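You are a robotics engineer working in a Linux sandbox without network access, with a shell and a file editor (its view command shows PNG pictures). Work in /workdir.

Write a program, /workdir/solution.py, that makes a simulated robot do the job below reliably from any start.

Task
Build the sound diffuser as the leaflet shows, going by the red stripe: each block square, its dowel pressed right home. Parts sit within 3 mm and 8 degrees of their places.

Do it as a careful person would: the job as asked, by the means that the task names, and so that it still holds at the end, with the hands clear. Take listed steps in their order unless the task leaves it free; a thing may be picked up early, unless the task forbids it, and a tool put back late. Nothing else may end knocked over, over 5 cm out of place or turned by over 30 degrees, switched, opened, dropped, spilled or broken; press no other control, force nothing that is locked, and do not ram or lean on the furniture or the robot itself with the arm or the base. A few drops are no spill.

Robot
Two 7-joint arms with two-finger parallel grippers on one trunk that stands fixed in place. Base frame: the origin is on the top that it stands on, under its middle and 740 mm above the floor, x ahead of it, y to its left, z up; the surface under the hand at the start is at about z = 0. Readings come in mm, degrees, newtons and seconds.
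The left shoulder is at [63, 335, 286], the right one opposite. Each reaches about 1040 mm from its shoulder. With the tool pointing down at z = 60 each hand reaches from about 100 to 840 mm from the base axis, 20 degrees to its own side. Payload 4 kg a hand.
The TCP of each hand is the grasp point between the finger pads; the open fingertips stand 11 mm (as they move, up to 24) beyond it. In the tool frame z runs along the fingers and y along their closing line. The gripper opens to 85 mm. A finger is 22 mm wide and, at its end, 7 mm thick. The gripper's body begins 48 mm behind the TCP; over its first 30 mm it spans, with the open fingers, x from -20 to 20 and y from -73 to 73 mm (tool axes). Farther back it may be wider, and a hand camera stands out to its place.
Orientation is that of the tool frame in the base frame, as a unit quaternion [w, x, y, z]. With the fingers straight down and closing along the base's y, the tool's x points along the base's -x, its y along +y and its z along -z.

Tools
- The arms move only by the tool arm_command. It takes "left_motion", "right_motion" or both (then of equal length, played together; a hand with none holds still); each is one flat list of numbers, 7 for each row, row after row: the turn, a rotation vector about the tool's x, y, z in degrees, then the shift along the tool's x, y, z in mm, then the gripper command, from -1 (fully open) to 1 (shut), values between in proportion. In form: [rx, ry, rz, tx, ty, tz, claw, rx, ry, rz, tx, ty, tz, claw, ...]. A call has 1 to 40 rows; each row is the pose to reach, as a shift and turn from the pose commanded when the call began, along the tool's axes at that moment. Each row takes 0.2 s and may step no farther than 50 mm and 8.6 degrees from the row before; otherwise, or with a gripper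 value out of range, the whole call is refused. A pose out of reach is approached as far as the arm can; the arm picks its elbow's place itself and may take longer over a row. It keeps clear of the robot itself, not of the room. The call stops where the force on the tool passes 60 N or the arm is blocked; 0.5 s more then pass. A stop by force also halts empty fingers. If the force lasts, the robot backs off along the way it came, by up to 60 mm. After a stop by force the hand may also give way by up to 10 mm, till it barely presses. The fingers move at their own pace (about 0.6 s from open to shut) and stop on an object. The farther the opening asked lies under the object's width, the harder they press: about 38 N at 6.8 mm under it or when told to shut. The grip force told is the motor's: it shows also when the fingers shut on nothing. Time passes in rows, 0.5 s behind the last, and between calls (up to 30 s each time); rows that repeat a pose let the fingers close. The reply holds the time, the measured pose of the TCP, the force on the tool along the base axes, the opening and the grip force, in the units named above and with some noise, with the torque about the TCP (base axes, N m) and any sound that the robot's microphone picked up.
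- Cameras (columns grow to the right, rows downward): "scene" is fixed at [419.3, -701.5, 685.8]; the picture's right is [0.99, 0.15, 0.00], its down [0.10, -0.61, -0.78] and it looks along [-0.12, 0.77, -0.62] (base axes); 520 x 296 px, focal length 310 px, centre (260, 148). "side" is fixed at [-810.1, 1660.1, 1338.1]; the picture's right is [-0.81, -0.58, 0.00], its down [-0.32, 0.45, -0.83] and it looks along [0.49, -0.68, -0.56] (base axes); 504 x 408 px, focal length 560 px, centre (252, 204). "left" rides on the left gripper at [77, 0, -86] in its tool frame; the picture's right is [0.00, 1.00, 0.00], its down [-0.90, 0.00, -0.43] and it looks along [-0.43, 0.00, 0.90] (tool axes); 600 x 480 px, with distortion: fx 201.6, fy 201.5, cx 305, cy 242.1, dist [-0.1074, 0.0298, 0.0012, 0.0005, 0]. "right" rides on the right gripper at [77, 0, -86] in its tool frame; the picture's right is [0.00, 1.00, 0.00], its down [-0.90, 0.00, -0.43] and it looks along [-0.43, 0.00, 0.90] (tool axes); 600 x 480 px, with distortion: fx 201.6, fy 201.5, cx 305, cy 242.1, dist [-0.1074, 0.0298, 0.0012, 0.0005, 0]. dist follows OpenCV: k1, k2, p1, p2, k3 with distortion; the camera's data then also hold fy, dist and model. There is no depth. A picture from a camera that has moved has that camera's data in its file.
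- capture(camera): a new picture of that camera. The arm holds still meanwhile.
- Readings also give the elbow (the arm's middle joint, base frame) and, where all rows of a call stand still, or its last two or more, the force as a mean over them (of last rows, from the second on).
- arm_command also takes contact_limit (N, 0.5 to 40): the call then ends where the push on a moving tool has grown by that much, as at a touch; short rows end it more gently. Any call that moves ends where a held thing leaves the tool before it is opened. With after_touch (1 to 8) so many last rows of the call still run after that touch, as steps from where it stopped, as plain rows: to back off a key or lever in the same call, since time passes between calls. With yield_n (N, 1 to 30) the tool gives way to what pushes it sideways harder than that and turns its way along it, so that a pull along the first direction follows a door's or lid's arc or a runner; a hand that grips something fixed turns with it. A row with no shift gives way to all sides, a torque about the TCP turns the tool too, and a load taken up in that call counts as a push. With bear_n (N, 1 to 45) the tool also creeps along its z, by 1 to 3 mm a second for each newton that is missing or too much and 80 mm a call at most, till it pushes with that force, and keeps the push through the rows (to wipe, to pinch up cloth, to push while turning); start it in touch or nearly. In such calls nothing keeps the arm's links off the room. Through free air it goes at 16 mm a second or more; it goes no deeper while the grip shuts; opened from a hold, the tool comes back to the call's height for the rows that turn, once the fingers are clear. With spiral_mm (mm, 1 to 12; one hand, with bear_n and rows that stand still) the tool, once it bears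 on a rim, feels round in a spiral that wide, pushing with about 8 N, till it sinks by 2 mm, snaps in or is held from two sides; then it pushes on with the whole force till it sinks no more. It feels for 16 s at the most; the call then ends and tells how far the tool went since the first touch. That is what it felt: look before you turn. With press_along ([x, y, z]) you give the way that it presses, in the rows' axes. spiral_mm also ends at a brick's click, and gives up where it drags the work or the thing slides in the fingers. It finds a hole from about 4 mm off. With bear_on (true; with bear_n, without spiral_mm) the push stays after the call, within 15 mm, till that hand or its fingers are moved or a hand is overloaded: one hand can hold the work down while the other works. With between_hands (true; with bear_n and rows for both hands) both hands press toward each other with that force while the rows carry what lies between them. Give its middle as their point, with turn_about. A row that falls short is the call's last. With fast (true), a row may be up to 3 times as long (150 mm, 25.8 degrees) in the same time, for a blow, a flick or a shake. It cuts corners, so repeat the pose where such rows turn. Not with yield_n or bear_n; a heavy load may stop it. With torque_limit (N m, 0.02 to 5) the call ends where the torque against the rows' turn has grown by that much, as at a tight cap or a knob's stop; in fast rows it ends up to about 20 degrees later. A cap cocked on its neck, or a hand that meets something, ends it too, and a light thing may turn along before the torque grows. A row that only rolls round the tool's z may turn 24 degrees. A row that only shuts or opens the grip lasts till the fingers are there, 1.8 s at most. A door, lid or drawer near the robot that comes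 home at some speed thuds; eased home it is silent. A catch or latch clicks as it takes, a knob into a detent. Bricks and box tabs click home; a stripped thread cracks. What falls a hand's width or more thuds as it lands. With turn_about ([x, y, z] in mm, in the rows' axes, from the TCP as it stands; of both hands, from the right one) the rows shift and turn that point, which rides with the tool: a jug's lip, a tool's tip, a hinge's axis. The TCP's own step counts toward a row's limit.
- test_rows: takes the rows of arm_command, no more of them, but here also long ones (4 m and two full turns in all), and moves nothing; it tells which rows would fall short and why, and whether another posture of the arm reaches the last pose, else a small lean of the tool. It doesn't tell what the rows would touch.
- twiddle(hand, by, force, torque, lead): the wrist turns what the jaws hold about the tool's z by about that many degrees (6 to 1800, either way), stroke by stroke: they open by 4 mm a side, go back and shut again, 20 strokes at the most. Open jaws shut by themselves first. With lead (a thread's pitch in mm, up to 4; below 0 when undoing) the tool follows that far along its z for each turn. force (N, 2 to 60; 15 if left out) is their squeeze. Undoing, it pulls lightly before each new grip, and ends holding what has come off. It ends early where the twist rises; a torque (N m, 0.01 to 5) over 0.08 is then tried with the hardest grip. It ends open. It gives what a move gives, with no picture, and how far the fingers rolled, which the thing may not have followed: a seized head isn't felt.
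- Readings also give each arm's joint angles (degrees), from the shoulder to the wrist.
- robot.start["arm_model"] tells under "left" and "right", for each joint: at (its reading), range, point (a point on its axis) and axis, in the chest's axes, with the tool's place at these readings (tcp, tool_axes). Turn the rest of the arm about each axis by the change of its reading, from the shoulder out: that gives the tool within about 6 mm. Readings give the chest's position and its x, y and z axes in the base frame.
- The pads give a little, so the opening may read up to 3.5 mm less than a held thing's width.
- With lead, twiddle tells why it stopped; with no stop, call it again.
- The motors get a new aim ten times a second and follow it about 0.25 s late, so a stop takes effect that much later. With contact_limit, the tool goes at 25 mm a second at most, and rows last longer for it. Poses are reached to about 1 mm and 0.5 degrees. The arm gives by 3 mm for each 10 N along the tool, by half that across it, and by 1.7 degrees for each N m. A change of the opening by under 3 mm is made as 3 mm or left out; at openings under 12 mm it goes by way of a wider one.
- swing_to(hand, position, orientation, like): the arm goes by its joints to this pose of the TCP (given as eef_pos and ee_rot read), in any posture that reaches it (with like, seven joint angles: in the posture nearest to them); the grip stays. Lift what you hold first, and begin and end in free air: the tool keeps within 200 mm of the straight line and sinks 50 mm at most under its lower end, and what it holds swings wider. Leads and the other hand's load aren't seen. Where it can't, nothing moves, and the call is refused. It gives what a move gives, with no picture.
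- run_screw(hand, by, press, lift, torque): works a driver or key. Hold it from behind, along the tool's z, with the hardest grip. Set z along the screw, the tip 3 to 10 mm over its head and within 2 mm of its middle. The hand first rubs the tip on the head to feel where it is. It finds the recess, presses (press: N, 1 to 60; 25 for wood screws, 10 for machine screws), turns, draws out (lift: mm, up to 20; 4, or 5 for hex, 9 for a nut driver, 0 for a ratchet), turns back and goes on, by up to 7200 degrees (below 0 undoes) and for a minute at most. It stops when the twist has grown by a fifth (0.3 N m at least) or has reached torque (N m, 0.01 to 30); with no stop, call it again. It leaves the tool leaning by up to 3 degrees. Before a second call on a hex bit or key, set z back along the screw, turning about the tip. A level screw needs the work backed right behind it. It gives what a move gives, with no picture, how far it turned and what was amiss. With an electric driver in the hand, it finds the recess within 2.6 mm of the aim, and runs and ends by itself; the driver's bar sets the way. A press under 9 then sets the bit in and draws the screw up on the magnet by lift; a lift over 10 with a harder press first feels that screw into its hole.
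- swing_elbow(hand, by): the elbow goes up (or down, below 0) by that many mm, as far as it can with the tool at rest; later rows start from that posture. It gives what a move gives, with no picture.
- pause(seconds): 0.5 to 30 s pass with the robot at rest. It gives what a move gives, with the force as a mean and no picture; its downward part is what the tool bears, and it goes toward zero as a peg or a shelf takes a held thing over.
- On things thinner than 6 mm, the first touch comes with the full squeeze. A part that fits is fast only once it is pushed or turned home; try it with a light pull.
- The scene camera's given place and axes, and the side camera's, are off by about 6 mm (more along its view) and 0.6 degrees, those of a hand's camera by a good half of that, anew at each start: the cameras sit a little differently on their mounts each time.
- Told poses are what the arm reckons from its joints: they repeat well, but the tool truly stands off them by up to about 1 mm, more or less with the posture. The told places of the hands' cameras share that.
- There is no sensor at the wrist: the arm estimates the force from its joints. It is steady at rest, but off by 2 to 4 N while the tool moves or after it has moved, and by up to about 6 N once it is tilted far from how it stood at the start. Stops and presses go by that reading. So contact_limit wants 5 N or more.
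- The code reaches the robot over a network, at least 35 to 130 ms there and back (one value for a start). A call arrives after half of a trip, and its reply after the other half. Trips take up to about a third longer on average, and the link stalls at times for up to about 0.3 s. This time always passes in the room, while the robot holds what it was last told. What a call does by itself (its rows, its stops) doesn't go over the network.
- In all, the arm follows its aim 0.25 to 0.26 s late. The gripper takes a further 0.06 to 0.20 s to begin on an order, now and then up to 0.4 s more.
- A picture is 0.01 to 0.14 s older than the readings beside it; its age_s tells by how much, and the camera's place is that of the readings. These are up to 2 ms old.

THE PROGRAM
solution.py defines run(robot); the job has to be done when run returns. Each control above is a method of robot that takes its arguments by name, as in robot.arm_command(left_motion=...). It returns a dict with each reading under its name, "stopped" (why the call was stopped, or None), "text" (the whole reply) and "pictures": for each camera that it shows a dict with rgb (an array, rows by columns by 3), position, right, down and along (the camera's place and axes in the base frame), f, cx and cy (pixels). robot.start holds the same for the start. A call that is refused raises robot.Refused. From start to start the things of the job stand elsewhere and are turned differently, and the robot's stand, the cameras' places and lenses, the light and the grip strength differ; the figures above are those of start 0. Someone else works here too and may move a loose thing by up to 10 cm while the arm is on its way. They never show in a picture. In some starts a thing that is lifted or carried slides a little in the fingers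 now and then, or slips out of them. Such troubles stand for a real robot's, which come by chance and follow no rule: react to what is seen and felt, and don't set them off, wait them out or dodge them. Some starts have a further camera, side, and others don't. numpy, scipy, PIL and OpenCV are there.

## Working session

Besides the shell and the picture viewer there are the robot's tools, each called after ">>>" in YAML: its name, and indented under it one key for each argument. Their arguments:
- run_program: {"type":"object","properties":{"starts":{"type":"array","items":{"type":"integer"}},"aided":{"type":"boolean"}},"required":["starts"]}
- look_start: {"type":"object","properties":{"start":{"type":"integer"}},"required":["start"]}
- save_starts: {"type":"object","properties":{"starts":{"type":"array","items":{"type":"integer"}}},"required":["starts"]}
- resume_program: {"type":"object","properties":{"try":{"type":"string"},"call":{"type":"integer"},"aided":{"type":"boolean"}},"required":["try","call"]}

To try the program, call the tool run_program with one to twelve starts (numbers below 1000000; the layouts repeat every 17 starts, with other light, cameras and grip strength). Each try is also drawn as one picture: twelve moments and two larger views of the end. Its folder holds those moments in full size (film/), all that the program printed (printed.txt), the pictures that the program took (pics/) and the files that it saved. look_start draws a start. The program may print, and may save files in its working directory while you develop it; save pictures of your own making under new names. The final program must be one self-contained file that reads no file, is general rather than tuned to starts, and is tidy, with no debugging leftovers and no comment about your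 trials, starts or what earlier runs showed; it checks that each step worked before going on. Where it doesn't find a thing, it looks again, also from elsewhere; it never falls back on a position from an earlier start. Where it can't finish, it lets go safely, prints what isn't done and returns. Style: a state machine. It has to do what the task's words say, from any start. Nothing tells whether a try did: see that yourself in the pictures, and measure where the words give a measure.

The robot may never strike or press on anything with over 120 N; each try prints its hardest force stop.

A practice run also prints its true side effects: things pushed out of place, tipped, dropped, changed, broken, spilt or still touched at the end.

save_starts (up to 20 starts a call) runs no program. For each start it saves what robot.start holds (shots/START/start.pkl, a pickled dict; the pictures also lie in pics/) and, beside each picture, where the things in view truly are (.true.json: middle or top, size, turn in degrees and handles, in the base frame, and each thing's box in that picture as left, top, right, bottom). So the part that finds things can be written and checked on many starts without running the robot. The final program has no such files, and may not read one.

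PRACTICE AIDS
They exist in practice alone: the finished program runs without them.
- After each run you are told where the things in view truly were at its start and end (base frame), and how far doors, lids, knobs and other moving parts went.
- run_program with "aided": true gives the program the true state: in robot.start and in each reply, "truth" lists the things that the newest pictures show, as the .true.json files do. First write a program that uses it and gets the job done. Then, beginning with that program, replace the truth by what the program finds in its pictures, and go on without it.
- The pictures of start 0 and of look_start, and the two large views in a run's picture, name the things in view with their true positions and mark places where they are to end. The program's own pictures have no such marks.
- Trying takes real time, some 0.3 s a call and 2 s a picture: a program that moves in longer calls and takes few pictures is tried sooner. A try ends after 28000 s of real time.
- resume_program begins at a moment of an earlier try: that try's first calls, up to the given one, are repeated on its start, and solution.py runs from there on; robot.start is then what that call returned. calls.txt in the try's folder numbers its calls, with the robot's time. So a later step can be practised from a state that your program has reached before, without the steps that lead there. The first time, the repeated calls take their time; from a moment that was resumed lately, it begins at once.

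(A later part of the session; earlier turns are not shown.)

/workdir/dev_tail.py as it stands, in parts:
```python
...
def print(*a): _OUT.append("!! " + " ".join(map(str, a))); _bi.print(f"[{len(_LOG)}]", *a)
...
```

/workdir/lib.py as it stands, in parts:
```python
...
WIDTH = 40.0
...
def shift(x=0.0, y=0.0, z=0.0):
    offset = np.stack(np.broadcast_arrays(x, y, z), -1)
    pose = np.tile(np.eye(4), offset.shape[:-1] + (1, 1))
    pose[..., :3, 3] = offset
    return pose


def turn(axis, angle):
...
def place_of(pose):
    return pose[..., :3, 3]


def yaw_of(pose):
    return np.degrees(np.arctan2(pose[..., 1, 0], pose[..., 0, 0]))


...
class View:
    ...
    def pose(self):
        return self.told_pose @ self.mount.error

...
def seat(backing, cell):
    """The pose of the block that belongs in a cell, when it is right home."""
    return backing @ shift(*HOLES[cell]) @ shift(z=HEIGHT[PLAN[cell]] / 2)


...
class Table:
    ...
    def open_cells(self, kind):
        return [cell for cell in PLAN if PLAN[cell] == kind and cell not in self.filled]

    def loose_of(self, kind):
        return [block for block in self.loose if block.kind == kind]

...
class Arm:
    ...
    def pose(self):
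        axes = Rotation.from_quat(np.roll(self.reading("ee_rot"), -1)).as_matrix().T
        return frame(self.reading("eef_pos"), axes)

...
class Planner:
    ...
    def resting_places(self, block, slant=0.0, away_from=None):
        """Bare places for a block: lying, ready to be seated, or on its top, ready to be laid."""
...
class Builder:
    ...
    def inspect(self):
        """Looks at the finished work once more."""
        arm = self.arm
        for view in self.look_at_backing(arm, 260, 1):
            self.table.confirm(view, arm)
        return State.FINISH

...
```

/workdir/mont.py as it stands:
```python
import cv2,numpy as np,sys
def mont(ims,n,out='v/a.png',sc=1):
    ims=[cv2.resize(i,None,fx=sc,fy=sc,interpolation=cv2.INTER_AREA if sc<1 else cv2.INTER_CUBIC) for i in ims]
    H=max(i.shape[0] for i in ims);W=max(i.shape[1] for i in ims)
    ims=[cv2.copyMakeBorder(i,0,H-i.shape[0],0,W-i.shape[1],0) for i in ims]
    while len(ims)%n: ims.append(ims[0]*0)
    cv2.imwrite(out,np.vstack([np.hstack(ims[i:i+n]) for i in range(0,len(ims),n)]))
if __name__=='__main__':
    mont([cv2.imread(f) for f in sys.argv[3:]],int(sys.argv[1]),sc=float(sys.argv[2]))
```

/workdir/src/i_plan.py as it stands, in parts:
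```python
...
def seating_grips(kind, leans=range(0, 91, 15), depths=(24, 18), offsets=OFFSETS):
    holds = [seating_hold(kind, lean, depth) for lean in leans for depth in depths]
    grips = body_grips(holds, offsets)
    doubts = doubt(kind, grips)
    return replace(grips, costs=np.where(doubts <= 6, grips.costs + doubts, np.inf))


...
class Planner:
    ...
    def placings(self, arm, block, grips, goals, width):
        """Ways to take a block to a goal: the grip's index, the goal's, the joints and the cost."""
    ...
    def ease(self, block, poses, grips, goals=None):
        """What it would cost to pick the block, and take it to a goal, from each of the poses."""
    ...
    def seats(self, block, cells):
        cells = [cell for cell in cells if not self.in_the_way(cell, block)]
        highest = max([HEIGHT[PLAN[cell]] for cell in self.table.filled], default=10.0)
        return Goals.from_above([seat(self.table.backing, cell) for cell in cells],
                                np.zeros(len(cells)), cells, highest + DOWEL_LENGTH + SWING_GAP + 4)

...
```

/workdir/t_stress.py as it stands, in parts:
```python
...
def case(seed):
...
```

```bash
cd /workdir && cat src/a_head.py src/j_builder.py
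```

```text
"""Builds the sound diffuser: ten dowelled blocks go into a drilled backing, shortest first.

The hand cameras find the backing, the leaflet and every block in whatever way it lies. A planner
picks a hand and a grip with which the block can be both lifted and set upright into its hole; a
block that allows no such grip is first laid down elsewhere. `Builder` is the state machine.

Units are mm, degrees and newtons. A pose is a 4 x 4 matrix in the base frame unless it says
otherwise, and most helpers take whole stacks of them.
"""
import itertools
from contextlib import suppress
from dataclasses import dataclass, field, replace
from enum import Enum, auto

import cv2
import numpy as np
from scipy import ndimage
from scipy.optimize import least_squares
from scipy.sparse.csgraph import dijkstra
from scipy.spatial.transform import Rotation

# ---------------------------------------------------------------------------------- the kit

HEIGHT = {"short": 30.0, "medium": 60.0, "long": 90.0, "tall": 120.0}  # in the leaflet's order
WIDTH = 40.0
EDGE_RADIUS = 1.1
DOWEL_LENGTH = 13.0
DOWEL_RADIUS = 4.0

# The leaflet's view from above, with the red stripe below the last row.
LEAFLET_PLAN = ((None, "long", "tall", "short"),
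                ("medium", "short", "medium", "long"),
                ("short", "tall", "long", None))
PLAN = {(column, 2 - row): kind for row, kinds in enumerate(LEAFLET_PLAN)
        for column, kind in enumerate(kinds) if kind}

# The backing's frame lies in the middle of its top face, with the stripe toward -y.
PITCH = 42.0
HOLES = {cell: np.array([(cell[0] - 1.5) * PITCH, (cell[1] - 1) * PITCH, 0.0]) for cell in PLAN}
BACKING_HALF = np.array([104.0, 87.0, 10.0])
STRIPE_Y, STRIPE_HALF = -77.0, (50.0, 6.0)
BOARD_TOP = 20.0  # of the backing and of the racks

# The leaflet's frame lies on the table under the middle of its lower edge, with y to its back.
LEAFLET_HALF_WIDTH, LEAFLET_SLOPE, LEAFLET_LEAN, LEAFLET_DEPTH = 210.0, 306.0, 30.0, 196.0
UNSEEN_HEIGHT = 270.0  # until the table has been seen, the leaflet's top may be anywhere


class Hindered(Exception):
    """A step could not be done as planned."""


class NoWay(Hindered):
    """No clear way was found for an arm."""


SETBACKS = (Hindered, ValueError)  # the latter comes from a fit or a plan with nothing to go on


# ---------------------------------------------------------------------------------- the job

LOOKOUT_HEIGHT = 320.0
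# Where each hand looks from (x, y, z, yaw; counted outward): usually, and if something is missing.
LOOKOUTS = (((260, 140, 320, 0), (380, 290, 330, 160), (200, 540, 320, 140), REST),
            ((230, 40, 310, 20), (430, 60, 340, 100), (500, 430, 330, 130), (260, 620, 310, 100)))
SEEK_FORCE, PUSH_FORCE = 10.0, 23.0  # with the block in the fingers
PRESS_FORCE = 35.0  # with the fingers on its top
ENTERED = DOWEL_LENGTH - 4.5  # a block that is less high above its seat has its dowel in the hole
MOST_LEAN = 1.2  # mm that a seated block's middle may be aside of its hole
MOST_MISSES, MOST_SETBACKS, MOST_JOBS = 5, 25, 45


class State(Enum):
    SURVEY = auto()
    CHOOSE = auto()
    APPROACH = auto()
    GRIP = auto()
    TUG = auto()
    CARRY = auto()
    LAY_DOWN = auto()
    ALIGN = auto()
    INSERT = auto()
    BACK_OFF = auto()
    LET_GO = auto()
    CHECK = auto()
    STRAIGHTEN = auto()
    PRESS = auto()
    RECOVER = auto()
    INSPECT = auto()
    FINISH = auto()
    DONE = auto()


class Builder:
    """Each state is a method that does one step, checks it and names the next state."""

    def __init__(self, robot):
        self.link = Link(robot)
        self.arms = [Arm(self.link, "left"), Arm(self.link, "right")]
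        self.table = Table()
        self.planner = Planner(self.table, self.arms)
        self.rng = np.random.default_rng(0)
        self.arm = self.arms[0]  # the one at work
        self.job = self.placing = self.block = self.last_hold = None
        self.felt_home = self.scene_in_doubt = False
        self.misses = self.setbacks = self.jobs_begun = self.regrips_left = 0

    def build(self):
        state = State.SURVEY
        while state is not State.DONE:
            try:
                state = getattr(self, state.name.lower())()
            except SETBACKS as reason:
                print(f"{state.name.lower()}: {reason}")
                self.setbacks += 1
                self.scene_in_doubt = not isinstance(reason, NoWay) or self.setbacks % 3 == 0
                state = State.RECOVER if self.setbacks < MOST_SETBACKS else State.FINISH

    # ------------------------------------------------------------------------------ states

    def survey(self):
        """Finds everything anew, and looks again from elsewhere while something is missing."""
        for attempt in range(3):
            views = [view for arm in self.arms for view in self.look_around(arm, attempt)]
            if not self.table.find_fixtures(views):
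                continue
            for arm in self.arms:
                if not arm.mount.calibrated:
                    views += self.look_at_backing(arm, 185, 3)
                    self.table.calibrate(arm, views)
            self.table.find_loose(views, self.arms, self.rng)
            missing = self.table.missing(self.arm.held)
            if not any(missing.values()) or (attempt and not missing.get(self.table.due)):
                break
        if self.table.backing is None:
            raise Hindered("the backing or the leaflet is not to be seen")
        return State.CARRY if self.arm.held else State.CHOOSE

    def choose(self):
        kind = self.table.due
        if kind is None:
            return State.INSPECT
        self.jobs_begun += 1
        if self.jobs_begun > MOST_JOBS:
            return State.FINISH
        for self.block in self.table.loose_of(kind):
            if self.table.cell_under(self.block):
                return State.PRESS
        self.job = self.planner.next_seating(kind) or self.planner.next_shifting(kind)
        if self.job is None:
            self.setbacks += MOST_SETBACKS // 3
            raise Hindered(f"no {kind} block is to be had")
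        self.arm, self.block, self.misses = self.job.arm, self.job.block, 0
        return State.APPROACH

    def approach(self):
        """Brings the open hand near the block, looks closely and plans the grip anew."""
        arm, block = self.arm, self.block
        for _ in range(3):
            self.clear_way(arm)
            self.travel(arm, self.job.joints, self.job.opening, block.pose @ self.job.grip)
            view = self.look(arm)
            self.table.confirm(view, arm)
            try:
                self.table.look_closely(block, view, self.rng)
            except Hindered:
                self.planner.setbacks.append(block.pose @ self.job.grip)
                raise
            self.job = self.planner.job(arm, block, self.job.grips, self.job.goals)
            if self.job is None:
                break
            if arm.is_at(self.job.joints, 25):
                return State.GRIP
        return State.CHOOSE

    def grip(self):
        arm, block, job = self.arm, self.block, self.job
        tool = block.pose @ job.grip
        arm.set_opening(job.opening)
        if arm.feel(tool @ shift(z=10 - STAND_OFF), tool):
            arm.set_opening(0)
        if not arm.holds(job.grips.width):
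            self.planner.setbacks.append(tool)
            arm.set_opening(job.opening)
            raise Hindered(f"the {block.kind} block was not caught")
        if job.grips.width < WIDTH:
            return State.TUG
        self.table.loose.remove(block)
        arm.take(block)
        self.withdraw(arm)
        self.measure_grip(self.look(arm))
        return State.CARRY

    def tug(self):
        """Draws a block along the table by its dowel."""
        arm, block, job = self.arm, self.block, self.job
        start = arm.pose
        arm.feel(shift(z=1) @ job.placing.goal @ job.grip)
        block.pose = arm.pose @ inverse(start) @ block.pose
        return self.leave_lying(job.grips.width)

    def carry(self):
        """Takes the block above its hole or, if it cannot be seated as it is held, a bare place."""
        arm, block = self.arm, self.block
        placings = (self.planner.placing(arm, goals) for goals in self.destinations())
        self.placing = next(filter(None, placings), None)
        if self.placing is None:
            self.put_down_here()
            raise Hindered(f"there was no way to take the {block.kind} block anywhere")
        self.clear_way(arm)
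        self.travel(arm, self.placing.joints, aim=self.placing.goal @ arm.grip)
        return State.ALIGN if self.placing.cell else State.LAY_DOWN

    def lay_down(self):
        arm, block = self.arm, self.block
        view = self.look(arm)
        self.measure_grip(view)
        self.table.confirm(view, arm)
        arm.feel(shift(z=25) @ self.placing.goal @ arm.grip)
        arm.feel(shift(z=-20) @ self.placing.goal @ arm.grip, speed=15)
        arm.check_load()
        block.pose = arm.pose @ inverse(arm.grip)
        if block.pose[2, 3] > self.placing.goal[2, 3] + 8:
            self.planner.setbacks.append(self.placing.goal @ arm.grip)
            raise Hindered("something is in the way where the block was to lie")
        self.table.loose.append(block)
        return self.leave_lying(WIDTH)

    def align(self):
        """Measures block and backing in one picture, and again from just above the neighbours."""
        arm, cell = self.arm, self.placing.cell
        for last in (False, True):
            view = self.look(arm)
            self.measure_grip(view)
            self.table.confirm(view, arm)
            self.table.track_backing(view, arm)
            placing = self.planner.placing(arm, self.planner.seats(self.block, [cell]))
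            if placing is None or length(to_vector(inverse(placing.goal) @ self.placing.goal)) > 30:
                self.misses += 1
                self.withdraw(arm)
                return State.CARRY
            self.placing = placing
            stops = np.array([shift(z=self.rise()), shift(z=3) @ self.table.way_down(cell)[0]])
            if not last and not arm.feel(*stops @ placing.goal @ arm.grip):
                raise Hindered("the block met something above the backing")
        return State.INSERT

    def insert(self):
        """Lowers the block past its neighbours, feels for the hole and pushes the dowel in."""
        arm, cell = self.arm, self.placing.cell
        scatter = shift(*min(self.misses, 2) * self.rng.normal(0, (0.4, 0.4, 0)))
        self.link.heard_snap = self.felt_home = False
        if arm.feel(*scatter @ self.table.way_down(cell) @ self.placing.goal @ arm.grip):
            arm.bear_down(SEEK_FORCE, 1.6)
            note("rise", self.rise())
            if self.rise() > ENTERED:
                arm.bear_down(PUSH_FORCE, 0.8, spiral_mm=4)
                note("rise", self.rise())
            if self.rise() < ENTERED:
                arm.push_home(PUSH_FORCE)
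                note("rise", self.rise())
        arm.check_load()
        return State.LET_GO if self.link.heard_snap or self.rise() < ENTERED else State.BACK_OFF

    def back_off(self):
        """Lifts a block that seems to have missed its hole. If the backing follows, it has not."""
        arm = self.arm
        if self.rise() < DOWEL_LENGTH + 3:
            arm.ease_off()
            lowest = arm.pose
            arm.feel(shift(z=DOWEL_LENGTH + 3) @ lowest, force=15)
            fit, _ = self.table.fit_backing(self.look(arm), arm)
            note("lifted", fit)
            if fit < 0.63:
                arm.feel(lowest)
                arm.push_home(PUSH_FORCE)
                return State.LET_GO
        self.misses += 1
        self.withdraw(arm)
        return State.ALIGN if self.misses < MOST_MISSES else State.CARRY

    def let_go(self):
        self.block.pose = shift(z=max(self.rise(), 0)) @ self.placing.goal
        self.table.loose.append(self.block)
        self.regrips_left = 2
        self.release(WIDTH)
        return State.CHECK

    def check(self):
        """Looks whether a block that was pushed home sits as it should, or else where it is."""
        arm, block, table = self.arm, self.block, self.table
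        cell = table.cell_under(block)
        view = self.look(arm)
        table.confirm(view, arm)
        table.track_backing(view, arm)
        went_home = cell and (self.link.heard_snap or self.felt_home)
        pose = table.seated_pose(block, cell, view) if went_home else None
        if pose is None:
            block.views = []
            table.look_closely(block, view, self.rng)
            return State.CHOOSE
        block.pose = pose
        if self.regrips_left and length(pose[:2, 3] - seat(table.backing, cell)[:2, 3]) > MOST_LEAN:
            return State.STRAIGHTEN
        table.loose.remove(block)
        table.filled.append(cell)
        return State.CHOOSE

    def straighten(self):
        """Grips a block again that went home aslant, and draws its top over its dowel."""
        arm, block = self.arm, self.block
        self.regrips_left -= 1
        if arm.feel(self.last_hold):
            arm.set_opening(0)
            goal = arm.pose[:2, 3] - HEIGHT[block.kind] * block.pose[:2, 2]
            for _ in range(3):
                arm.glide(shift(*np.clip(goal - arm.pose[:2, 3], -3, 3)) @ arm.pose, speed=10)
        self.release(WIDTH)
        return State.CHECK

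    def press(self):
        """Presses with shut fingers on a block that stands in its hole."""
        block, self.regrips_left = self.block, 0
        top = shift(*place_of(block.pose @ shift(z=block.half[2])))
        sides = np.array([0, -1, 1])
        tools = (top @ turn("z", np.arange(0, 360, 30))[:, None] @ turn("y", 20 * sides) @ DOWN
                 @ shift(FINGER_HALF_WIDTH * sides, 0, -fingertip(0))).reshape(-1, 4, 4)
        ways = shift(z=np.array([35, 0])) @ tools[:, None]
        found = {arm: self.planner.reach(arm, ways, 8 * lean_cost(tools), hand_shape(0), [block])
                 for arm in self.arms}
        arm = self.arm = min(found, key=lambda arm: found[arm][0])
        _, way, joints = found[arm]
        if joints is None:
            raise Hindered(f"no hand gets at the top of the {block.kind} block")
        self.clear_way(arm)
        self.travel(arm, joints, 0, tools[way])
        arm.feel(shift(z=6) @ tools[way])
        self.link.heard_snap = False
        arm.push_home(PRESS_FORCE)
        proud = fingers(0).at(arm.pose).corners()[..., 2].min() - BOARD_TOP - HEIGHT[block.kind]
        note("proud", proud)
        self.felt_home = proud < 0.5 + 0.5 * block.times_pressed
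        block.times_pressed += 1
        self.withdraw(arm)
        arm.set_opening(WIDTH + APPROACH_PLAY[0])
        return State.CHECK

    def recover(self):
        """Gets the hand into free air after a setback."""
        arm = self.arm
        self.misses += 1
        if arm.held and not arm.holds(WIDTH):
            arm.held = None
        if self.planner.space(arm).hand_gaps(arm.pose, arm.shape) < SWING_GAP:
            self.withdraw(arm)
        if self.scene_in_doubt or self.job is None:
            return State.SURVEY
        return State.CARRY if arm.held else State.CHOOSE

    def inspect(self):
        """Looks at the finished work once more."""
        arm = self.arm
        for view in self.look_at_backing(arm, 260, 1):
            self.table.confirm(view, arm)
        return State.FINISH

    def finish(self):
        with suppress(*SETBACKS):
            if self.arm.held:
                self.misses = MOST_MISSES
                self.carry()
                self.lay_down()
        with suppress(*SETBACKS):
            if self.arm.held:
                self.put_down_here()
        for arm in self.arms:
            with suppress(*SETBACKS):
                self.travel(arm, arm.rest)
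        left = [f"{PLAN[cell]} block in column {cell[0] + 1}, row {cell[1] + 1} from the stripe"
                for cell in PLAN if cell not in self.table.filled]
        print("Not done: " + "; ".join(left) if left else "All ten blocks are home.")
        return State.DONE

    # ------------------------------------------------------------------------------ moving

    def destinations(self):
        """Sets of goals for the held block, the most welcome first."""
        block, cell = self.block, self.job.placing.cell
        if cell and self.misses < MOST_MISSES:
            yield self.planner.seats(block, [cell])
            yield self.planner.seats(block, self.table.open_cells(block.kind))
        elif not cell and not self.misses:
            yield self.job.goals
        for slant in (0, 20, 40):
            yield self.planner.resting_places(block, slant)

    def travel(self, arm, joints, opening=None, aim=None):
        """Swings to a posture by a clear way. If there is none, the aim is avoided from then on."""
        shape = arm.shape if opening is None else arm.shape + hand_shape(opening)
        space = self.planner.space(arm, other_at_rest=False)
        routes = (space.route(arm.joints, joints, shape, self.rng) for _ in range(3))
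        if not (arm.is_at(joints)
                or any(all(map(arm.swing, route)) for route in itertools.takewhile(len, routes))):
            self.planner.setbacks += [] if aim is None else [aim]
            raise NoWay(f"there is no clear way for the {arm.side} arm")
        if opening is not None:
            arm.set_opening(opening)

    def clear_way(self, arm):
        other = self.planner.other(arm)
        self.travel(other, other.rest)

    def withdraw(self, arm):
        free = arm.feel(self.planner.way_out(arm), force=15)
        arm.check_load()
        if not free:
            raise Hindered(f"the {arm.side} hand met something as it drew back")

    def release(self, width):
        self.arm.ease_off()
        self.last_hold = self.arm.pose
        self.arm.set_opening(width + RELEASE_PLAY)
        self.arm.held = None
        self.withdraw(self.arm)

    def leave_lying(self, width):
        block = self.block
        block.times_shifted += 1
        block.views = []
        self.release(width)
        view = self.look(self.arm)
        self.table.confirm(view, self.arm)
        self.table.look_closely(block, view, self.rng)
        return State.CHOOSE

    def put_down_here(self):
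        arm = self.arm
        while arm.pose[2, 3] > 0 and arm.feel(shift(z=-100) @ arm.pose):
            arm.check_load()
        self.release(WIDTH)

    def rise(self):
        """How high the held block is above its goal."""
        return (self.arm.pose @ inverse(self.arm.grip))[2, 3] - self.placing.goal[2, 3]

    # ------------------------------------------------------------------------------ looking

    def look(self, arm):
        other = self.planner.other(arm)
        return arm.look(other.boxes(other.joints) + MAST)

    def look_from(self, arm, poses):
        """The view from the handiest of the poses, in a list that is empty if none is reached."""
        joints = self.planner.reach(arm, poses[:, None], np.zeros(len(poses)), arm.shape)[2]
        if joints is not None:
            with suppress(NoWay):
                self.clear_way(arm)
                self.travel(arm, joints, None if arm.held else FULL_OPENING)
                return [self.look(arm)]
        return []

    def look_around(self, arm, attempt):
        if self.table.backing is None:
            for each in self.arms:
                if each.pose[2, 3] < LOOKOUT_HEIGHT - 15:
                    each.glide(shift(z=LOOKOUT_HEIGHT - each.pose[2, 3]) @ each.pose, speed=150)
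        scatter = (attempt > 1) * self.rng.normal(0, (40, 40, 0, 20), (4, 4))
        return [view for place in LOOKOUTS[attempt % 2] + scatter
                for view in self.look_from(arm, arm.own_side(*place)[None])]

    def look_at_backing(self, arm, height, count):
        x, y, _ = place_of(self.table.backing)
        views = []
        for yaw, lean in ((100, -15), (50, 12), (5, 0))[-count:]:
            yaws = yaw + self.rng.uniform(-10, 10) + np.array([0, 15])
            poses = arm.own_side(x - 10, arm.outward * y, height, yaws) @ turn("y", lean)
            views += self.look_from(arm, poses)
        return views

    def measure_grip(self, view):
        arm = self.arm
        arm.check_load()
        arm.grip = find_grip(view, arm.held.kind, arm.grip)


def run(robot):
    Builder(robot).build()
```

```bash
cd /workdir && (for s in 200 251; do timeout 550 python3 t_stress.py "[$s]" v > /tmp/st$s.txt & done; wait); head -8 /tmp/st200.txt; head -8 /tmp/st251.txt; cat src/f_table.py
```

```text
 l5 [293.  61.  35.] [  0.  -0. 100.]
 l5 r10 [367.   4.  35.] [  0.  -0. 100.]
 l5 r10 *r23L [412. -88.  20.] [  0. 100.   0.]
 l5 r10 *r23L *r17L [412. -88.  20.] [-50.  87.   0.]
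 l5 r10 *r23L *r17L *l18L [ 220. -188.   40.] [-87.  50.   0.]
 l5 r10 *r23L *r17L *l18L l12L [344. 320.  40.] [  0. 100.   0.]
 l5 r10 *r23L *r17L *l18L l12L r11L [144. -24.  20.] [100.   0.   0.]
 l5 r10 *r23L *r17L *l18L l12L r11L l7L [144. -80.  20.] [100.   0.   0.]
 r10 [368.   5.  35.] [ -0.  -0. 100.]
 r10 *l22L [344. 320.  35.] [   0.    0. -100.]
 r10 *l22L *l21L [344. 244.  35.] [   0.    0. -100.]
 r10 *l22L *l21L *l23L [ 220. -188.   35.] [   0.    0. -100.]
 r10 *l22L *l21L *l23L l12L [344. 320.  40.] [  0. 100.   0.]
 r10 *l22L *l21L *l23L l12L r11L [144. -24.  20.] [100.   0.   0.]
 r10 *l22L *l21L *l23L l12L r11L l7L [144. -80.  20.] [100.   0.   0.]
 r10 *l22L *l21L *l23L l12L r11L l7L l9L [144. -24.  20.] [50. 87.  0.]
# ---------------------------------------------------------------------------------- the table

@dataclass
class Table:
    """What is known of the things on the table."""
    backing: np.ndarray = None
    leaflet: np.ndarray = None
    loose: list = field(default_factory=list)
    filled: list = field(default_factory=list)
    # Places that looked wrong, and from where; a thing found there once more is not doubted again.
    doubted: list = field(default_factory=list)
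    # The height to keep above at each cell of the map, and where a block could be laid down.
    ground: np.ndarray = field(default_factory=lambda: np.full(MAP_SHAPE, UNSEEN_HEIGHT))
    spots: np.ndarray = field(default_factory=lambda: np.zeros((0, 3)))

    @property
    def board(self):
        return Boxes(shift(z=-BACKING_HALF[2])[None], BACKING_HALF[None]).at(self.backing)

    @property
    def seated(self):
        return seated_blocks(self.backing, self.filled)

    def open_cells(self, kind):
        return [cell for cell in PLAN if PLAN[cell] == kind and cell not in self.filled]

    def loose_of(self, kind):
        return [block for block in self.loose if block.kind == kind]

    @property
    def due(self):
        """The kind of block whose turn it is."""
        return next((kind for kind in HEIGHT if self.open_cells(kind)), None)

    def missing(self, held):
        return {kind: len(self.open_cells(kind)) - len(self.loose_of(kind))
                - (held is not None and held.kind == kind) for kind in HEIGHT}

    def way_down(self, cell):
        """Shifts from a seat by which a block comes down, keeping off each neighbour's top edge."""
        stops = []
        for kind, height in reversed(HEIGHT.items()):
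            others = [other for other in self.filled if PLAN[other] == kind]
            offsets = np.array([cell] + others) - cell
            offsets = offsets[np.abs(offsets).max(1) <= 1]
            if len(offsets) > 1:
                aside = self.backing[:3, :2] @ -np.sign(offsets.T @ (3 - np.abs(offsets).sum(1)))
                stops += [aside + (height + 9) * UP, aside + (height - 6) * UP]
        return shift(*np.transpose(stops + [(DOWEL_LENGTH + 5) * UP]))

    def cell_under(self, block):
        """The open cell of its kind in which a block stands square, home or not."""
        for cell in self.open_cells(block.kind):
            off = inverse(seat(self.backing, cell)) @ block.pose
            if (length(off[:2, 3]) < 9 and off[2, 3] < DOWEL_LENGTH - 3 and off[2, 2] > 0.99
                    and abs((yaw_of(off) + 45) % 90 - 45) < 8):
                return cell
        return None

    def boxes(self, without=()):
        if self.backing is None:
            return Boxes()
        loose = [block.boxes for block in self.loose if block not in without]
        return sum(loose, self.board + bodies(self.seated) + leaflet_boxes(self.leaflet))

    def find_fixtures(self, views):
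        backing, leaflet = find_backing(views, self.filled), find_leaflet(views)
        if backing is None or leaflet is None:
            return False
        _, self.backing = refine_backing(views, backing, self.filled, Boxes())
        self.leaflet = leaflet
        self.ground = np.minimum(self.ground, BOARD_TOP + HEIGHT["tall"])
        return True

    def calibrate(self, arm, views):
        calibrate(arm.mount, [view for view in views if view.mount is arm.mount], self.backing)
        if not arm.mount.calibrated or not self.find_fixtures(views):
            raise Hindered(f"the {arm.side} camera's views of the backing disagree")

    def find_loose(self, views, arms, rng):
        bases = MAST + arms[0].kinematics.column + arms[1].kinematics.column
        before, self.loose = self.loose, []
        wanted = self.missing(arms[0].held or arms[1].held)
        self.loose = find_blocks(views, wanted, self.screens() + bases, rng)
        for block in self.loose:
            orient_block(block, self.screens(block))
            block.times_shifted = sum(old.times_shifted for old in before
                                      if length(place_of(old.pose) - place_of(block.pose)) < 25)
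        self.map_ground(views, bases)

    def screens(self, block=None):
        """All that may hide a block or the backing from a camera."""
        others = [other for other in self.loose if other is not block]
        return bodies(self.seated + others) + leaflet_boxes(self.leaflet)[:1]

    def confirm(self, view, arm):
        """Checks that the things near enough to be seen well are where they were."""
        load = arm.load.at(view.tool).grown(2.0)
        screens, board = self.screens() + load, placed(backing_pattern(self.filled), self.backing)
        sheet = leaflet_agreement(view, self.leaflet, screens)
        things = [(f"a {block.kind} block", block.pose, 0.4,
                   view.agreement(block.pattern, self.screens(block) + load))
                  for block in self.loose]
        things += [("the backing", self.backing, 0.7, view.agreement(board, screens, 0.5)),
                   ("the leaflet", self.leaflet, 0.58, sheet)]
        for name, pose, least, share in things:
            sight, case = view.eye - place_of(pose), np.r_[place_of(pose), view.eye / 8]
            if length(sight) < 450 and unit(sight)[2] > 0.25 and share < 0.85: note("confirm", name, place_of(pose), share)
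            if (share < least and length(sight) < 450 and unit(sight)[2] > 0.25
                    and all(length(case - other) > 10 for other in self.doubted)):
                self.doubted.append(case)
                raise Hindered(f"{name} is not where it was")

    def fit_backing(self, view, arm):
        screens = bodies(self.loose) + arm.load.at(view.tool).grown(1.0)
        return refine_backing([view], self.backing, self.filled, screens)

    def track_backing(self, view, arm):
        fit, pose = self.fit_backing(view, arm)
        if fit < 0.4:
            raise Hindered("the backing does not show as it should")
        self.backing = pose

    def seated_pose(self, block, cell, view):
        """The block's pose if the view shows it home at a cell, or else None."""
        home = seat(self.backing, cell)
        fit, pose = refine_seated_block(block, home, view, self.screens(block))
        off = to_vector(inverse(home) @ pose)
        note("seated", fit, off)
        near = length(off[:2]) < 5 and off[2] < 3 and length(off[3:]) < 7
        return pose if fit > 0.4 and near else None

    def look_closely(self, block, view, rng):
        """Corrects a loose block's pose by a view from close by."""
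        screens = self.screens(block)
        block.views = [view] + block.views[:4]
        views = block.views[:3]
        nearby = climb(rating(block, [view] + views, screens), np.array(4 * [block.pose]),
                       (4, 4, 4, 5, 5, 5), 12, rng)
        fits = [refine_block(block, pose, views, screens) for pose in (block.pose, nearby)]
        fit, pose = fits[int(fits[1][0] > fits[0][0] + 0.05)]
        note("close", block.kind, fits[0][0], fits[1][0], to_vector(inverse(block.pose) @ pose))
        off_colour = view.agreement(Block(block.kind, pose).pattern, screens) < 0.25
        if fit < 0.45 or (off_colour and refine_block(block, pose, [view], screens)[0] < 0.65):
            raise Hindered(f"the {block.kind} block does not show as it should")
        block.pose = pose
        orient_block(block, screens, trust=1.0)

    def map_ground(self, views, bases):
        """Maps the racks and other boards, and the bare spots on them and on the table."""
        things = self.boxes()
        wood, bare = np.zeros((2,) + MAP_SHAPE)
        for view in views:
            labels = np.where(view.covered_by(things.grown(3.0)), HIDDEN, view.labels)
            labels = view.label_at(MAP_POINTS + BOARD_TOP * UP, labels)
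            weight = unit(view.eye - MAP_POINTS)[..., 2] ** 3
            wood += weight * np.isin(labels, (WOOD, RED, YELLOW))
            bare += weight * np.isin(labels, (PALE, OTHER))
        seen = wood + bare > 0.1
        nearest = ndimage.distance_transform_edt(~seen, return_distances=False, return_indices=True)
        boards = ndimage.binary_opening(ndimage.binary_closing(wood > bare), iterations=2)
        boards = ndimage.binary_dilation(boards, iterations=4, mask=wood > bare)[tuple(nearest)]
        points = MAP_POINTS.reshape(-1, 3)
        covered = things.distances(points + 10 * UP).min(0).reshape(MAP_SHAPE) < 12
        under_backing = self.board.distances(points)[0].reshape(MAP_SHAPE) < 4
        self.ground = BOARD_TOP * ndimage.binary_dilation(boards & ~under_backing)

        feet = np.transpose(map_cells((things + bases).corners().reshape(-1, 3)))[:, ::-1]
        on_table = cv2.fillConvexPoly(np.zeros(MAP_SHAPE, np.uint8),
                                      cv2.convexHull(feet.astype(np.int32)), 1) > 0
        free = on_table & seen & ~covered
        room = CELL * sum(map(ndimage.distance_transform_edt, (free & boards, free & ~boards)))
        spots = []
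        while room.max() > 30 and len(spots) < 24:
            cell = np.unravel_index(room.argmax(), MAP_SHAPE)
            spots.append(MAP_POINTS[cell] + self.ground[cell] * UP)
            room[length(MAP_POINTS - MAP_POINTS[cell]) < 55] = 0
        self.spots = np.reshape(spots, (-1, 3))
```

```bash
cd /workdir && cat > t_200.py <<'E'
from t_stress import *
b,blk,rng=case(200);t=b.table;P=b.planner
print('backing',place_of(t.backing),yaw_of(t.backing),'leaflet',place_of(t.leaflet),yaw_of(t.leaflet),t.filled)
for bl in t.loose: print(bl.kind,place_of(bl.pose),100*bl.pose[:3,2], bl is blk)
for cell in t.open_cells('short'):
    print(cell,place_of(seat(t.backing,cell)))
    for lean in range(0,61,15):
      for depth in (24,18):
        row=[]
        for off in (0,5,10,15):
            g=seating_grips('short',[lean],[depth],[off])
            best=[]
            for a in b.arms:
                gi,_,_,c=P.placings(a,blk,g.poses,P.seats(blk,[cell]),WIDTH)
                c=c+g.costs[gi]
                best.append(c.min(initial=np.inf))
            row.append('%5.1f/%5.1f'%tuple(best))
        print('  ',lean,depth,row)
E
python3 t_200.py
```

```text
backing [302.  42.  20.] -64.49726920644149 leaflet [465. -32.  -0.] -83.74118779064582 []
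short [ 221. -100.   21.] [24. 97.  0.] False
short [189. 385.  29.] [-0. 53. 85.] False
short [55. 91. 20.] [-70.  71.   0.] True
medium [188. 232.  52.] [  0.  -1. 100.] False
medium [ 290. -230.   50.] [  1.  -0. 100.] False
long [ 375. -179.   65.] [ -0.  -0. 100.] False
long [273. 282.  67.] [ -0.  -1. 100.] False
long [475. 208.  21.] [100.  -8.   0.] False
tall [ 375. -279.   80.] [ -0.   0. 100.] False
tall [482. 350.  20.] [100.   2.  -1.] False
(3, 2) [367.   4.  35.]
   0 24 ['  0.5/  0.5', '  0.5/  0.5', '  0.5/  0.5', '  0.5/  0.5']
   0 18 ['  1.5/  1.5', '  1.5/  1.5', '  1.5/  1.5', '  1.5/  1.5']
   15 24 ['  0.7/  0.7', '  1.0/  1.0', '  1.9/  1.9', '  3.5/  3.5']
   15 18 ['  1.7/  1.7', '  2.0/  2.0', '  2.9/  2.9', '  4.5/  4.5']
   30 24 ['  1.2/  1.2', '  1.5/  1.6', '  2.5/  2.5', '  4.0/  4.0']
   30 18 ['  2.2/  2.2', '  2.5/  2.6', '  3.5/  3.5', '  5.0/  5.0']
   45 24 ['  2.7/  2.2', '  4.4/  2.5', '  7.0/  3.4', '  8.1/  4.9']
   45 18 ['  3.2/  3.2', '  4.3/  3.5', '  6.5/  4.4', '  9.1/  5.9']
   60 24 ['  6.3/  4.9', '  6.1/  4.7', '  6.5/  5.1', '  7.5/  6.2']
   60 18 ['  7.2/  5.9', '  6.9/  5.7', '  7.3/  6.1', '  8.3/  7.2']
(1, 1) [293.  61.  35.]
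   0 24 ['  0.5/  0.5', '  0.5/  0.5', '  0.5/  0.5', '  0.5/  0.5']
   0 18 ['  1.5/  1.5', '  1.5/  1.5', '  1.5/  1.5', '  1.5/  1.5']
   15 24 ['  0.7/  0.7', '  1.0/  1.0', '  1.9/  1.9', '  3.5/  3.5']
   15 18 ['  1.7/  1.7', '  2.0/  2.0', '  2.9/  2.9', '  4.5/  4.5']
   30 24 ['  1.2/  1.2', '  1.5/  1.5', '  2.5/  2.5', '  4.0/  4.0']
   30 18 ['  2.2/  2.2', '  2.5/  2.5', '  3.5/  3.5', '  5.0/  5.0']
   45 24 ['  2.2/  2.2', '  2.5/  2.5', '  3.4/  3.4', '  4.9/  5.0']
   45 18 ['  3.2/  3.2', '  3.5/  3.5', '  4.4/  4.4', '  5.9/  6.0']
   60 24 ['  7.8/  7.4', '  7.8/  7.1', '  9.1/  7.9', ' 11.7/ 10.1']
   60 18 ['  8.9/  8.2', '  8.9/  7.9', '  9.6/  8.1', ' 10.9/  9.0']
(0, 0) [237.  81.  35.]
   0 24 ['  0.8/  0.5', '  0.8/  0.5', '  0.8/  0.5', '  0.8/  0.5']
   0 18 ['  1.7/  1.5', '  1.7/  1.5', '  1.7/  1.5', '  1.7/  1.5']
   15 24 ['  0.7/  0.7', '  1.0/  1.0', '  1.9/  1.9', '  3.5/  3.5']
   15 18 ['  1.7/  1.7', '  2.0/  2.0', '  2.9/  2.9', '  4.5/  4.5']
   30 24 ['  1.2/  1.2', '  1.5/  1.5', '  2.5/  2.5', '  4.0/  4.0']
   30 18 ['  2.2/  2.2', '  2.5/  2.5', '  3.5/  3.5', '  5.0/  5.0']
   45 24 ['  2.2/  2.2', '  2.5/  2.5', '  3.4/  3.4', '  4.9/  4.9']
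   45 18 ['  3.2/  3.2', '  3.5/  3.5', '  4.4/  4.4', '  5.9/  5.9']
   60 24 ['  6.1/ 10.1', '  6.1/  inf', '  6.7/  inf', '  8.0/  inf']
   60 18 ['  7.2/ 10.6', '  7.2/  inf', '  7.8/  inf', '  9.1/  inf']
```

```bash
cd /workdir && cat > t_200.py <<'E'
from t_stress import *
b,blk,rng=case(200);t=b.table;P=b.planner
for bl in t.loose_of('short'):
    if bl is not blk: t.loose.remove(bl)
t.filled+=[(1,1),(3,2)]
cell=(0,0)
for lean in range(0,76,15):
  for depth in (24,18):
    row=[]
    for off in (0,5,10,15):
        g=seating_grips('short',[lean],[depth],[off])
        best=[]
        for a in b.arms:
            gi,_,_,c=P.placings(a,blk,g.poses,P.seats(blk,[cell]),WIDTH)
            c=c+g.costs[gi]
            best.append(c.min(initial=np.inf))
        lying = shift(z=WIDTH / 2) @ turn("z", np.arange(0, 360, 30)) @ turn("y", 90)
        poses=(shift(*t.spots.T)[:, None] @ lying).reshape(-1, 4, 4)
        e=P.ease(blk,poses,g)
        row.append('%5.1f/%5.1f pick %5.1f'%(*best,e.min()-12))
    print('  ',lean,depth,row)
print(t.spots)
E
python3 t_200.py; cat src/g_space.py
```

```text
   0 24 ['  0.8/  0.5 pick  18.0', '  0.8/  0.5 pick  18.0', '  0.8/  0.5 pick  18.0', '  0.8/  0.5 pick  18.0']
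   0 18 ['  1.7/  1.5 pick  18.0', '  1.7/  1.5 pick  18.0', '  1.7/  1.5 pick  18.0', '  1.7/  1.5 pick  18.0']
   15 24 ['  0.7/  0.7 pick   6.6', '  1.6/  1.0 pick   4.7', '  2.5/  1.9 pick   5.6', '  4.0/  3.5 pick   7.1']
   15 18 ['  1.7/  1.7 pick   8.1', '  2.6/  2.0 pick   6.2', '  3.5/  2.9 pick   7.1', '  5.0/  4.5 pick   8.6']
   30 24 ['  2.2/  2.2 pick   3.6', '  6.3/  6.2 pick   3.1', '  7.7/  7.6 pick   4.0', '  9.8/  9.8 pick   5.6']
   30 18 ['  2.2/  2.2 pick   5.1', '  4.7/  4.7 pick   4.6', '  8.7/  8.6 pick   5.5', ' 10.8/ 10.8 pick   7.1']
   45 24 ['  inf/  inf pick   3.5', '  inf/  inf pick   2.9', '  inf/  inf pick   3.8', '  inf/  inf pick   5.3']
   45 18 ['  5.0/  5.0 pick   5.0', '  inf/  inf pick   4.4', '  inf/  inf pick   5.3', '  inf/  inf pick   6.8']
   60 24 ['  inf/  inf pick   3.7', '  inf/  inf pick   3.3', '  inf/  inf pick   4.2', '  inf/  inf pick   5.7']
   60 18 ['  inf/  inf pick   5.2', '  inf/  inf pick   4.8', '  inf/  inf pick   5.7', '  inf/  inf pick   7.2']
   75 24 ['  inf/  inf pick   4.2', '  inf/  inf pick   4.2', '  inf/  inf pick   5.1', '  inf/  inf pick   6.7']
   75 18 ['  inf/  inf pick   5.7', '  inf/  inf pick   5.7', '  inf/  inf pick   6.6', '  inf/  inf pick   8.2']
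[[  68.  152.    0.]
 [  44. -136.    0.]
 [ 100. -116.    0.]
 [  80.  208.    0.]
 [ 144.  -24.    0.]
 [ 100.  104.    0.]
 [ 128.   32.    0.]
 [  20.  120.    0.]
 [ 128.  152.    0.]
 [  24.  188.    0.]
 [ 344.  244.   20.]
 [ 344.  320.   20.]
 [ 412.  -88.    0.]
 [ 220. -188.   20.]
 [ 144.  -80.    0.]
 [ 200.  308.   20.]
 [ 216. -268.   20.]
 [  20. -188.    0.]
 [ 548.  272.    0.]
 [  -4. -108.    0.]
 [ 128. -164.    0.]
 [  28.  244.    0.]
 [ 432.  280.    0.]
 [ 488.  276.    0.]]
# ---------------------------------------------------------------------------------- clear ways

TIGHT_GAP, EASY_GAP, SWING_GAP = 1.5, 7.0, 18.0
BEYOND_TABLE = Boxes.spanning((-400, -200, -900, 900, 0, 1500), (-400, 1200, 850, 900, 0, 1500),
                              (-400, 1200, -900, -850, 0, 1500))


def gap_cost(gaps, easy=EASY_GAP):
    return np.where(gaps > TIGHT_GAP, 3.5 * np.maximum(1 - gaps / easy, 0), np.inf)


def swing_time(start, end):
    return np.abs(end - start).max(-1) / 20


class Space:
    """One arm among all that it must keep clear of. A shape is the boxes riding with the tool."""

    def __init__(self, kinematics, boxes, ground):
        self.kinematics, self.ground = kinematics, ground
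        self.near_links = boxes + MAST + BEYOND_TABLE
        self.near_hand = self.near_links + kinematics.column

    def hand_gaps(self, tools, shape):
        batches = np.array_split(tools.reshape(-1, 4, 4), tools.size // 4000 + 1)
        gaps = [self.batch_gaps(batch, shape) for batch in batches]
        return np.concatenate(gaps).reshape(tools.shape[:-2])

    def least_gaps(self, ways, shape):
        """The narrowest gap along each way; a way is given up as soon as it proves too tight."""
        gaps = np.full(len(ways), np.inf)
        for tools in np.swapaxes(ways, 0, 1)[::-1]:
            clear = gaps > TIGHT_GAP
            gaps[clear] = np.minimum(gaps[clear], self.hand_gaps(tools[clear], shape))
        return gaps

    def batch_gaps(self, tools, shape):
        poses = (tools[:, None] @ shape.poses).reshape(-1, 4, 4)
        halves = np.resize(shape.halves, (len(poses), 3))
        points = apply(poses, LATTICE * halves[:, None])
        gaps = np.minimum((points[..., 2] - self.ground[map_cells(points)]).min(1), SWING_GAP + 5)
        thing, part = np.nonzero(self.near_hand.distances(place_of(poses)) < length(halves) + gaps)
        things = self.near_hand[thing]
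        np.minimum.at(gaps, part, box_gaps(poses[part], halves[part], things.poses, things.halves))
        return gaps.reshape(-1, len(shape.poses)).min(1)

    def link_gaps(self, tools, balls, shape):
        around = self.near_links.distances(balls.reshape(-1, 3)).min(0).reshape(balls.shape[:2])
        upper_arm = apply(inverse(tools), balls[:, :UPPER_ARM_BALLS])
        own = shape.distances(upper_arm.reshape(-1, 3)).min(0).reshape(upper_arm.shape[:2])
        return np.c_[around, own, balls[..., 2] - BOARD_TOP].min(1) - LINK_RADIUS

    def gaps(self, joints, shape):
        tools, balls = self.kinematics.body(joints)
        return np.minimum(self.hand_gaps(tools, shape), self.link_gaps(tools, balls, shape))

    def strains(self, joints, ways, shape):
        """The strain at each pose of straight ways that are followed from the given postures."""
        strains = []
        for goals in np.swapaxes(ways, 0, 1):
            joints = self.kinematics.follow(joints, goals)
            tools, balls = self.kinematics.body(joints)
            missed = np.where(length(place_of(tools) - place_of(goals)) < 1, 0, np.inf)
            strains.append(self.kinematics.strain(joints) + missed
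                           + gap_cost(self.link_gaps(tools, balls, shape), SWING_GAP))
        return np.transpose(strains)

    def postures(self, ways, costs, shape):
        """All postures from which the ways can be followed: the way's index, joints and cost."""
        joints = self.kinematics.rough_postures(ways[:, 0])
        way, posture = np.nonzero(np.isfinite(self.kinematics.strain(joints) + costs[:, None]))
        if not len(way):
            return way, np.zeros((0, 7)), np.zeros(0)
        joints = self.kinematics.follow(joints[way, posture], ways[way, 0])
        costs = costs[way] + self.strains(joints, ways[way], shape).max(1)
        return tuple(part[np.isfinite(costs)] for part in (way, joints, costs))

    def can_swing(self, start, end, shape):
        """Whether the joints can go straight there; only close to the ends may it be tight."""
        rough = place_of(self.kinematics.chain(np.linspace(start, end, 9))[0])
        if (any(alike(start, a, 5) and alike(end, b, 5) for a, b in self.kinematics.refused)
                or length(rough - np.linspace(rough[0], rough[-1], 9)).max() > 170
                or rough[:, 2].min() < rough[[0, -1], 2].min() - 35):
            return False
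        count = int(max(length(np.diff(rough, axis=0)).sum() / 15, 5 * swing_time(start, end))) + 3
        joints = np.linspace(start, end, count)
        gaps = self.gaps(joints, shape)
        parts = apply(self.kinematics.chain(joints)[0], place_of(shape.poses))
        needed = [max(gaps[i] - 2, min(gaps[i], TIGHT_GAP) - 0.2)
                  + 0.2 * np.maximum(length(parts - parts[i]).max(1) - 60, 0) for i in (0, -1)]
        return bool((gaps >= np.minimum(np.minimum(*needed), SWING_GAP)).all())

    def waypoints(self, start, end, shape, scattered, rng):
        """Postures in free air: above the direct way, drawn back from its ends, and scattered."""
        kinematics = self.kinematics
        direct = np.linspace(start, end, 5)
        tools = kinematics.chain(direct)[0]
        seeds = [direct] * 3 + [direct[[0, -1]]] * 2
        goals = ([shift(z=rise) @ tools for rise in (60, 130, 220)]
                 + [tools[[0, -1]] @ shift(z=-back) for back in (60, 140)])
        joints = kinematics.follow(np.concatenate(seeds), np.concatenate(goals), 5)
        joints = np.r_[joints, rng.choice(joints, scattered) + rng.normal(0, 20, (scattered, 7))]
        tools = kinematics.chain(joints)[0]
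        return joints[(kinematics.room(joints) > 0) & (self.gaps(joints, shape) >= SWING_GAP)
                      & (tools[:, 2, 3] < 520) & (tools[:, 2, 2] < 0.1)]

    def route(self, start, end, shape, rng):
        """The postures to swing through, the last being the end; none if there is no clear way."""
        for scattered in (0, 30) + 8 * (80,):
            nodes = np.r_[[start, end], self.waypoints(start, end, shape, scattered, rng)]
            places = place_of(self.kinematics.chain(nodes)[0])
            costs = 1 + swing_time(nodes[:, None], nodes) + length(places[:, None] - places) / 200
            proven = set()
            while True:
                after = dijkstra(costs, indices=1, return_predecessors=True)[1]
                if after[0] < 0:
                    break
                stops = [0]
                while stops[-1] != 1:
                    stops.append(after[stops[-1]])
                for a, b in zip(stops, stops[1:]):
                    if (a, b) not in proven and not self.can_swing(nodes[a], nodes[b], shape):
                        costs[a, b] = costs[b, a] = np.inf
                        break
                    proven.add((a, b))
                else:
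                    return nodes[stops[1:]]
        return []
```

```bash
cd /workdir && cat > t_200.py <<'E'
from t_stress import *
np.set_printoptions(precision=1)
b,blk,rng=case(200);t=b.table;P=b.planner
for bl in t.loose_of('short'):
    if bl is not blk: t.loose.remove(bl)
t.filled+=[(1,1),(3,2)]
G=P.resting_places(blk)
for w,c in zip(G.ways[::4,-1],G.costs[::4]): print(place_of(w),100*w[:3,2],c)
import inspect;print([l for l in inspect.getsource(P.resting_places).split('\n') if 'seating_grips' in l])
E
python3 t_200.py; head -20 dev.py; grep -n "30, 45, 60" lib.py solution.py src/*
```

```text
[344. 244.  40.] [ 50.  -86.6   0. ] 15.73177854369575
[344. 244.  40.] [  -0. -100.    0.] 15.747713751814741
[344. 244.  40.] [ 86.6 -50.    0. ] 16.078099668166313
[ 220. -188.   40.] [-100.    0.    0.] 16.110567360401213
[ 220. -188.   40.] [-86.6  50.    0. ] 16.197262098652743
[412. -88.  20.] [  0. 100.   0.] 16.26361222513114
[344. 320.  40.] [  0. 100.   0.] 16.289239177132583
[ 216. -268.   40.] [-86.6  50.    0. ] 16.297534855348182
[412. -88.  20.] [-50.   86.6   0. ] 16.300692246372797
[432. 280.  20.] [-100.    0.    0.] 16.315332964311356
[ 220. -188.   40.] [50.  86.6  0. ] 16.333648085410694
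[412. -88.  20.] [-86.6  50.    0. ] 16.393298556458
[488. 276.  20.] [  0. 100.   0.] 16.498319064875204
[344. 244.  40.] [86.6 50.   0. ] 16.56434839571501
[ 220. -188.   40.] [  0. 100.   0.] 16.57153727889454
[144. -80.  20.] [100.   0.   0.] 16.58587447288869
[548. 272.  20.] [  0. 100.   0.] 16.61089899051235
[344. 320.  40.] [86.6 50.   0. ] 16.66531716269022
[144. -24.  20.] [100.   0.   0.] 16.671110418934024
[344. 320.  40.] [50.  86.6  0. ] 16.6717621219715
[548. 272.  20.] [-50.   86.6   0. ] 16.69936732859314
[144. -80.  20.] [ 86.6 -50.    0. ] 16.792229042894864
[344. 244.  40.] [-50.  -86.6   0. ] 16.841091073436054
[128. 152.  20.] [ 86.6 -50.    0. ] 16.919422568500757
[344. 244.  35.] [   0.    0. -100.] 17.323938945223787
[344. 244.  35.] [   0.    0. -100.] 17.372365767002872
[344. 320.  35.] [   0.    0. -100.] 17.450126942599514
[344. 320.  35.] [   0.    0. -100.] 17.50922049470124
[ 220. -188.   35.] [   0.    0. -100.] 18.16606777372079
[144. -80.  15.] [   0.    0. -100.] 18.214642329376094
['        poses, costs = best(24, lying, seating_grips(block.kind, [30, 45, 60], [24], [5]),']
import os;os.environ['OMP_NUM_THREADS']=os.environ['OPENBLAS_NUM_THREADS']='1'
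from lib import *
import lib,pickle,json,glob,sys,time
from mont import mont
PAL=np.array([(0,0,0),(70,70,70),(170,170,170),(150,200,230),(0,0,255),(0,255,255),(160,160,0),(0,128,255),(90,20,120)],np.uint8)
class Run:
    def __init__(s,name):
        s.dir=sorted(glob.glob(f'runs/*{name}'))[-1];s.start,s.log,s.snap=pickle.load(open(s.dir+'/log.pkl','rb'))
        s.start['pictures']={k:json.load(open(f'{s.dir}/pics/000_{k}.json')) for k in ('left','right')}
        files=[f for f in sorted(glob.glob(s.dir+'/pics/*.png'),key=lambda f:int(os.path.basename(f).split('_')[0])) if '/000_' not in f]
        s.files=dict(zip([i+1 for i,l in enumerate(s.log) if l[0]=='capture'],files))
    def picture(s,n):
        f=s.files[n];p=json.load(open(f[:-3]+'json'));p['rgb']=cv2.imread(f)[...,::-1];return p
    def truth(s,n): return [t for t in s.log[n-1][2].get('truth',[]) if 'centre' in t]
    def builder(s,n):
        k=s.snap[n]
        class R: start=s.start
        b=Builder(R);t=b.table;b.link.readings=s.log[n-2][2]
        t.backing,t.leaflet,t.filled,t.loose,t.ground,t.spots=k['backing'],k['leaflet'],list(k['filled']),[Block(*x) for x in k['loose']],k['ground'],k['spots']
        for a in b.arms:
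lib.py:1798:        poses, costs = best(24, lying, seating_grips(block.kind, [30, 45, 60], [24], [5]),
solution.py:1798:        poses, costs = best(24, lying, seating_grips(block.kind, [30, 45, 60], [24], [5]),
src/i_plan.py:257:        poses, costs = best(24, lying, seating_grips(block.kind, [30, 45, 60], [24], [5]),
```

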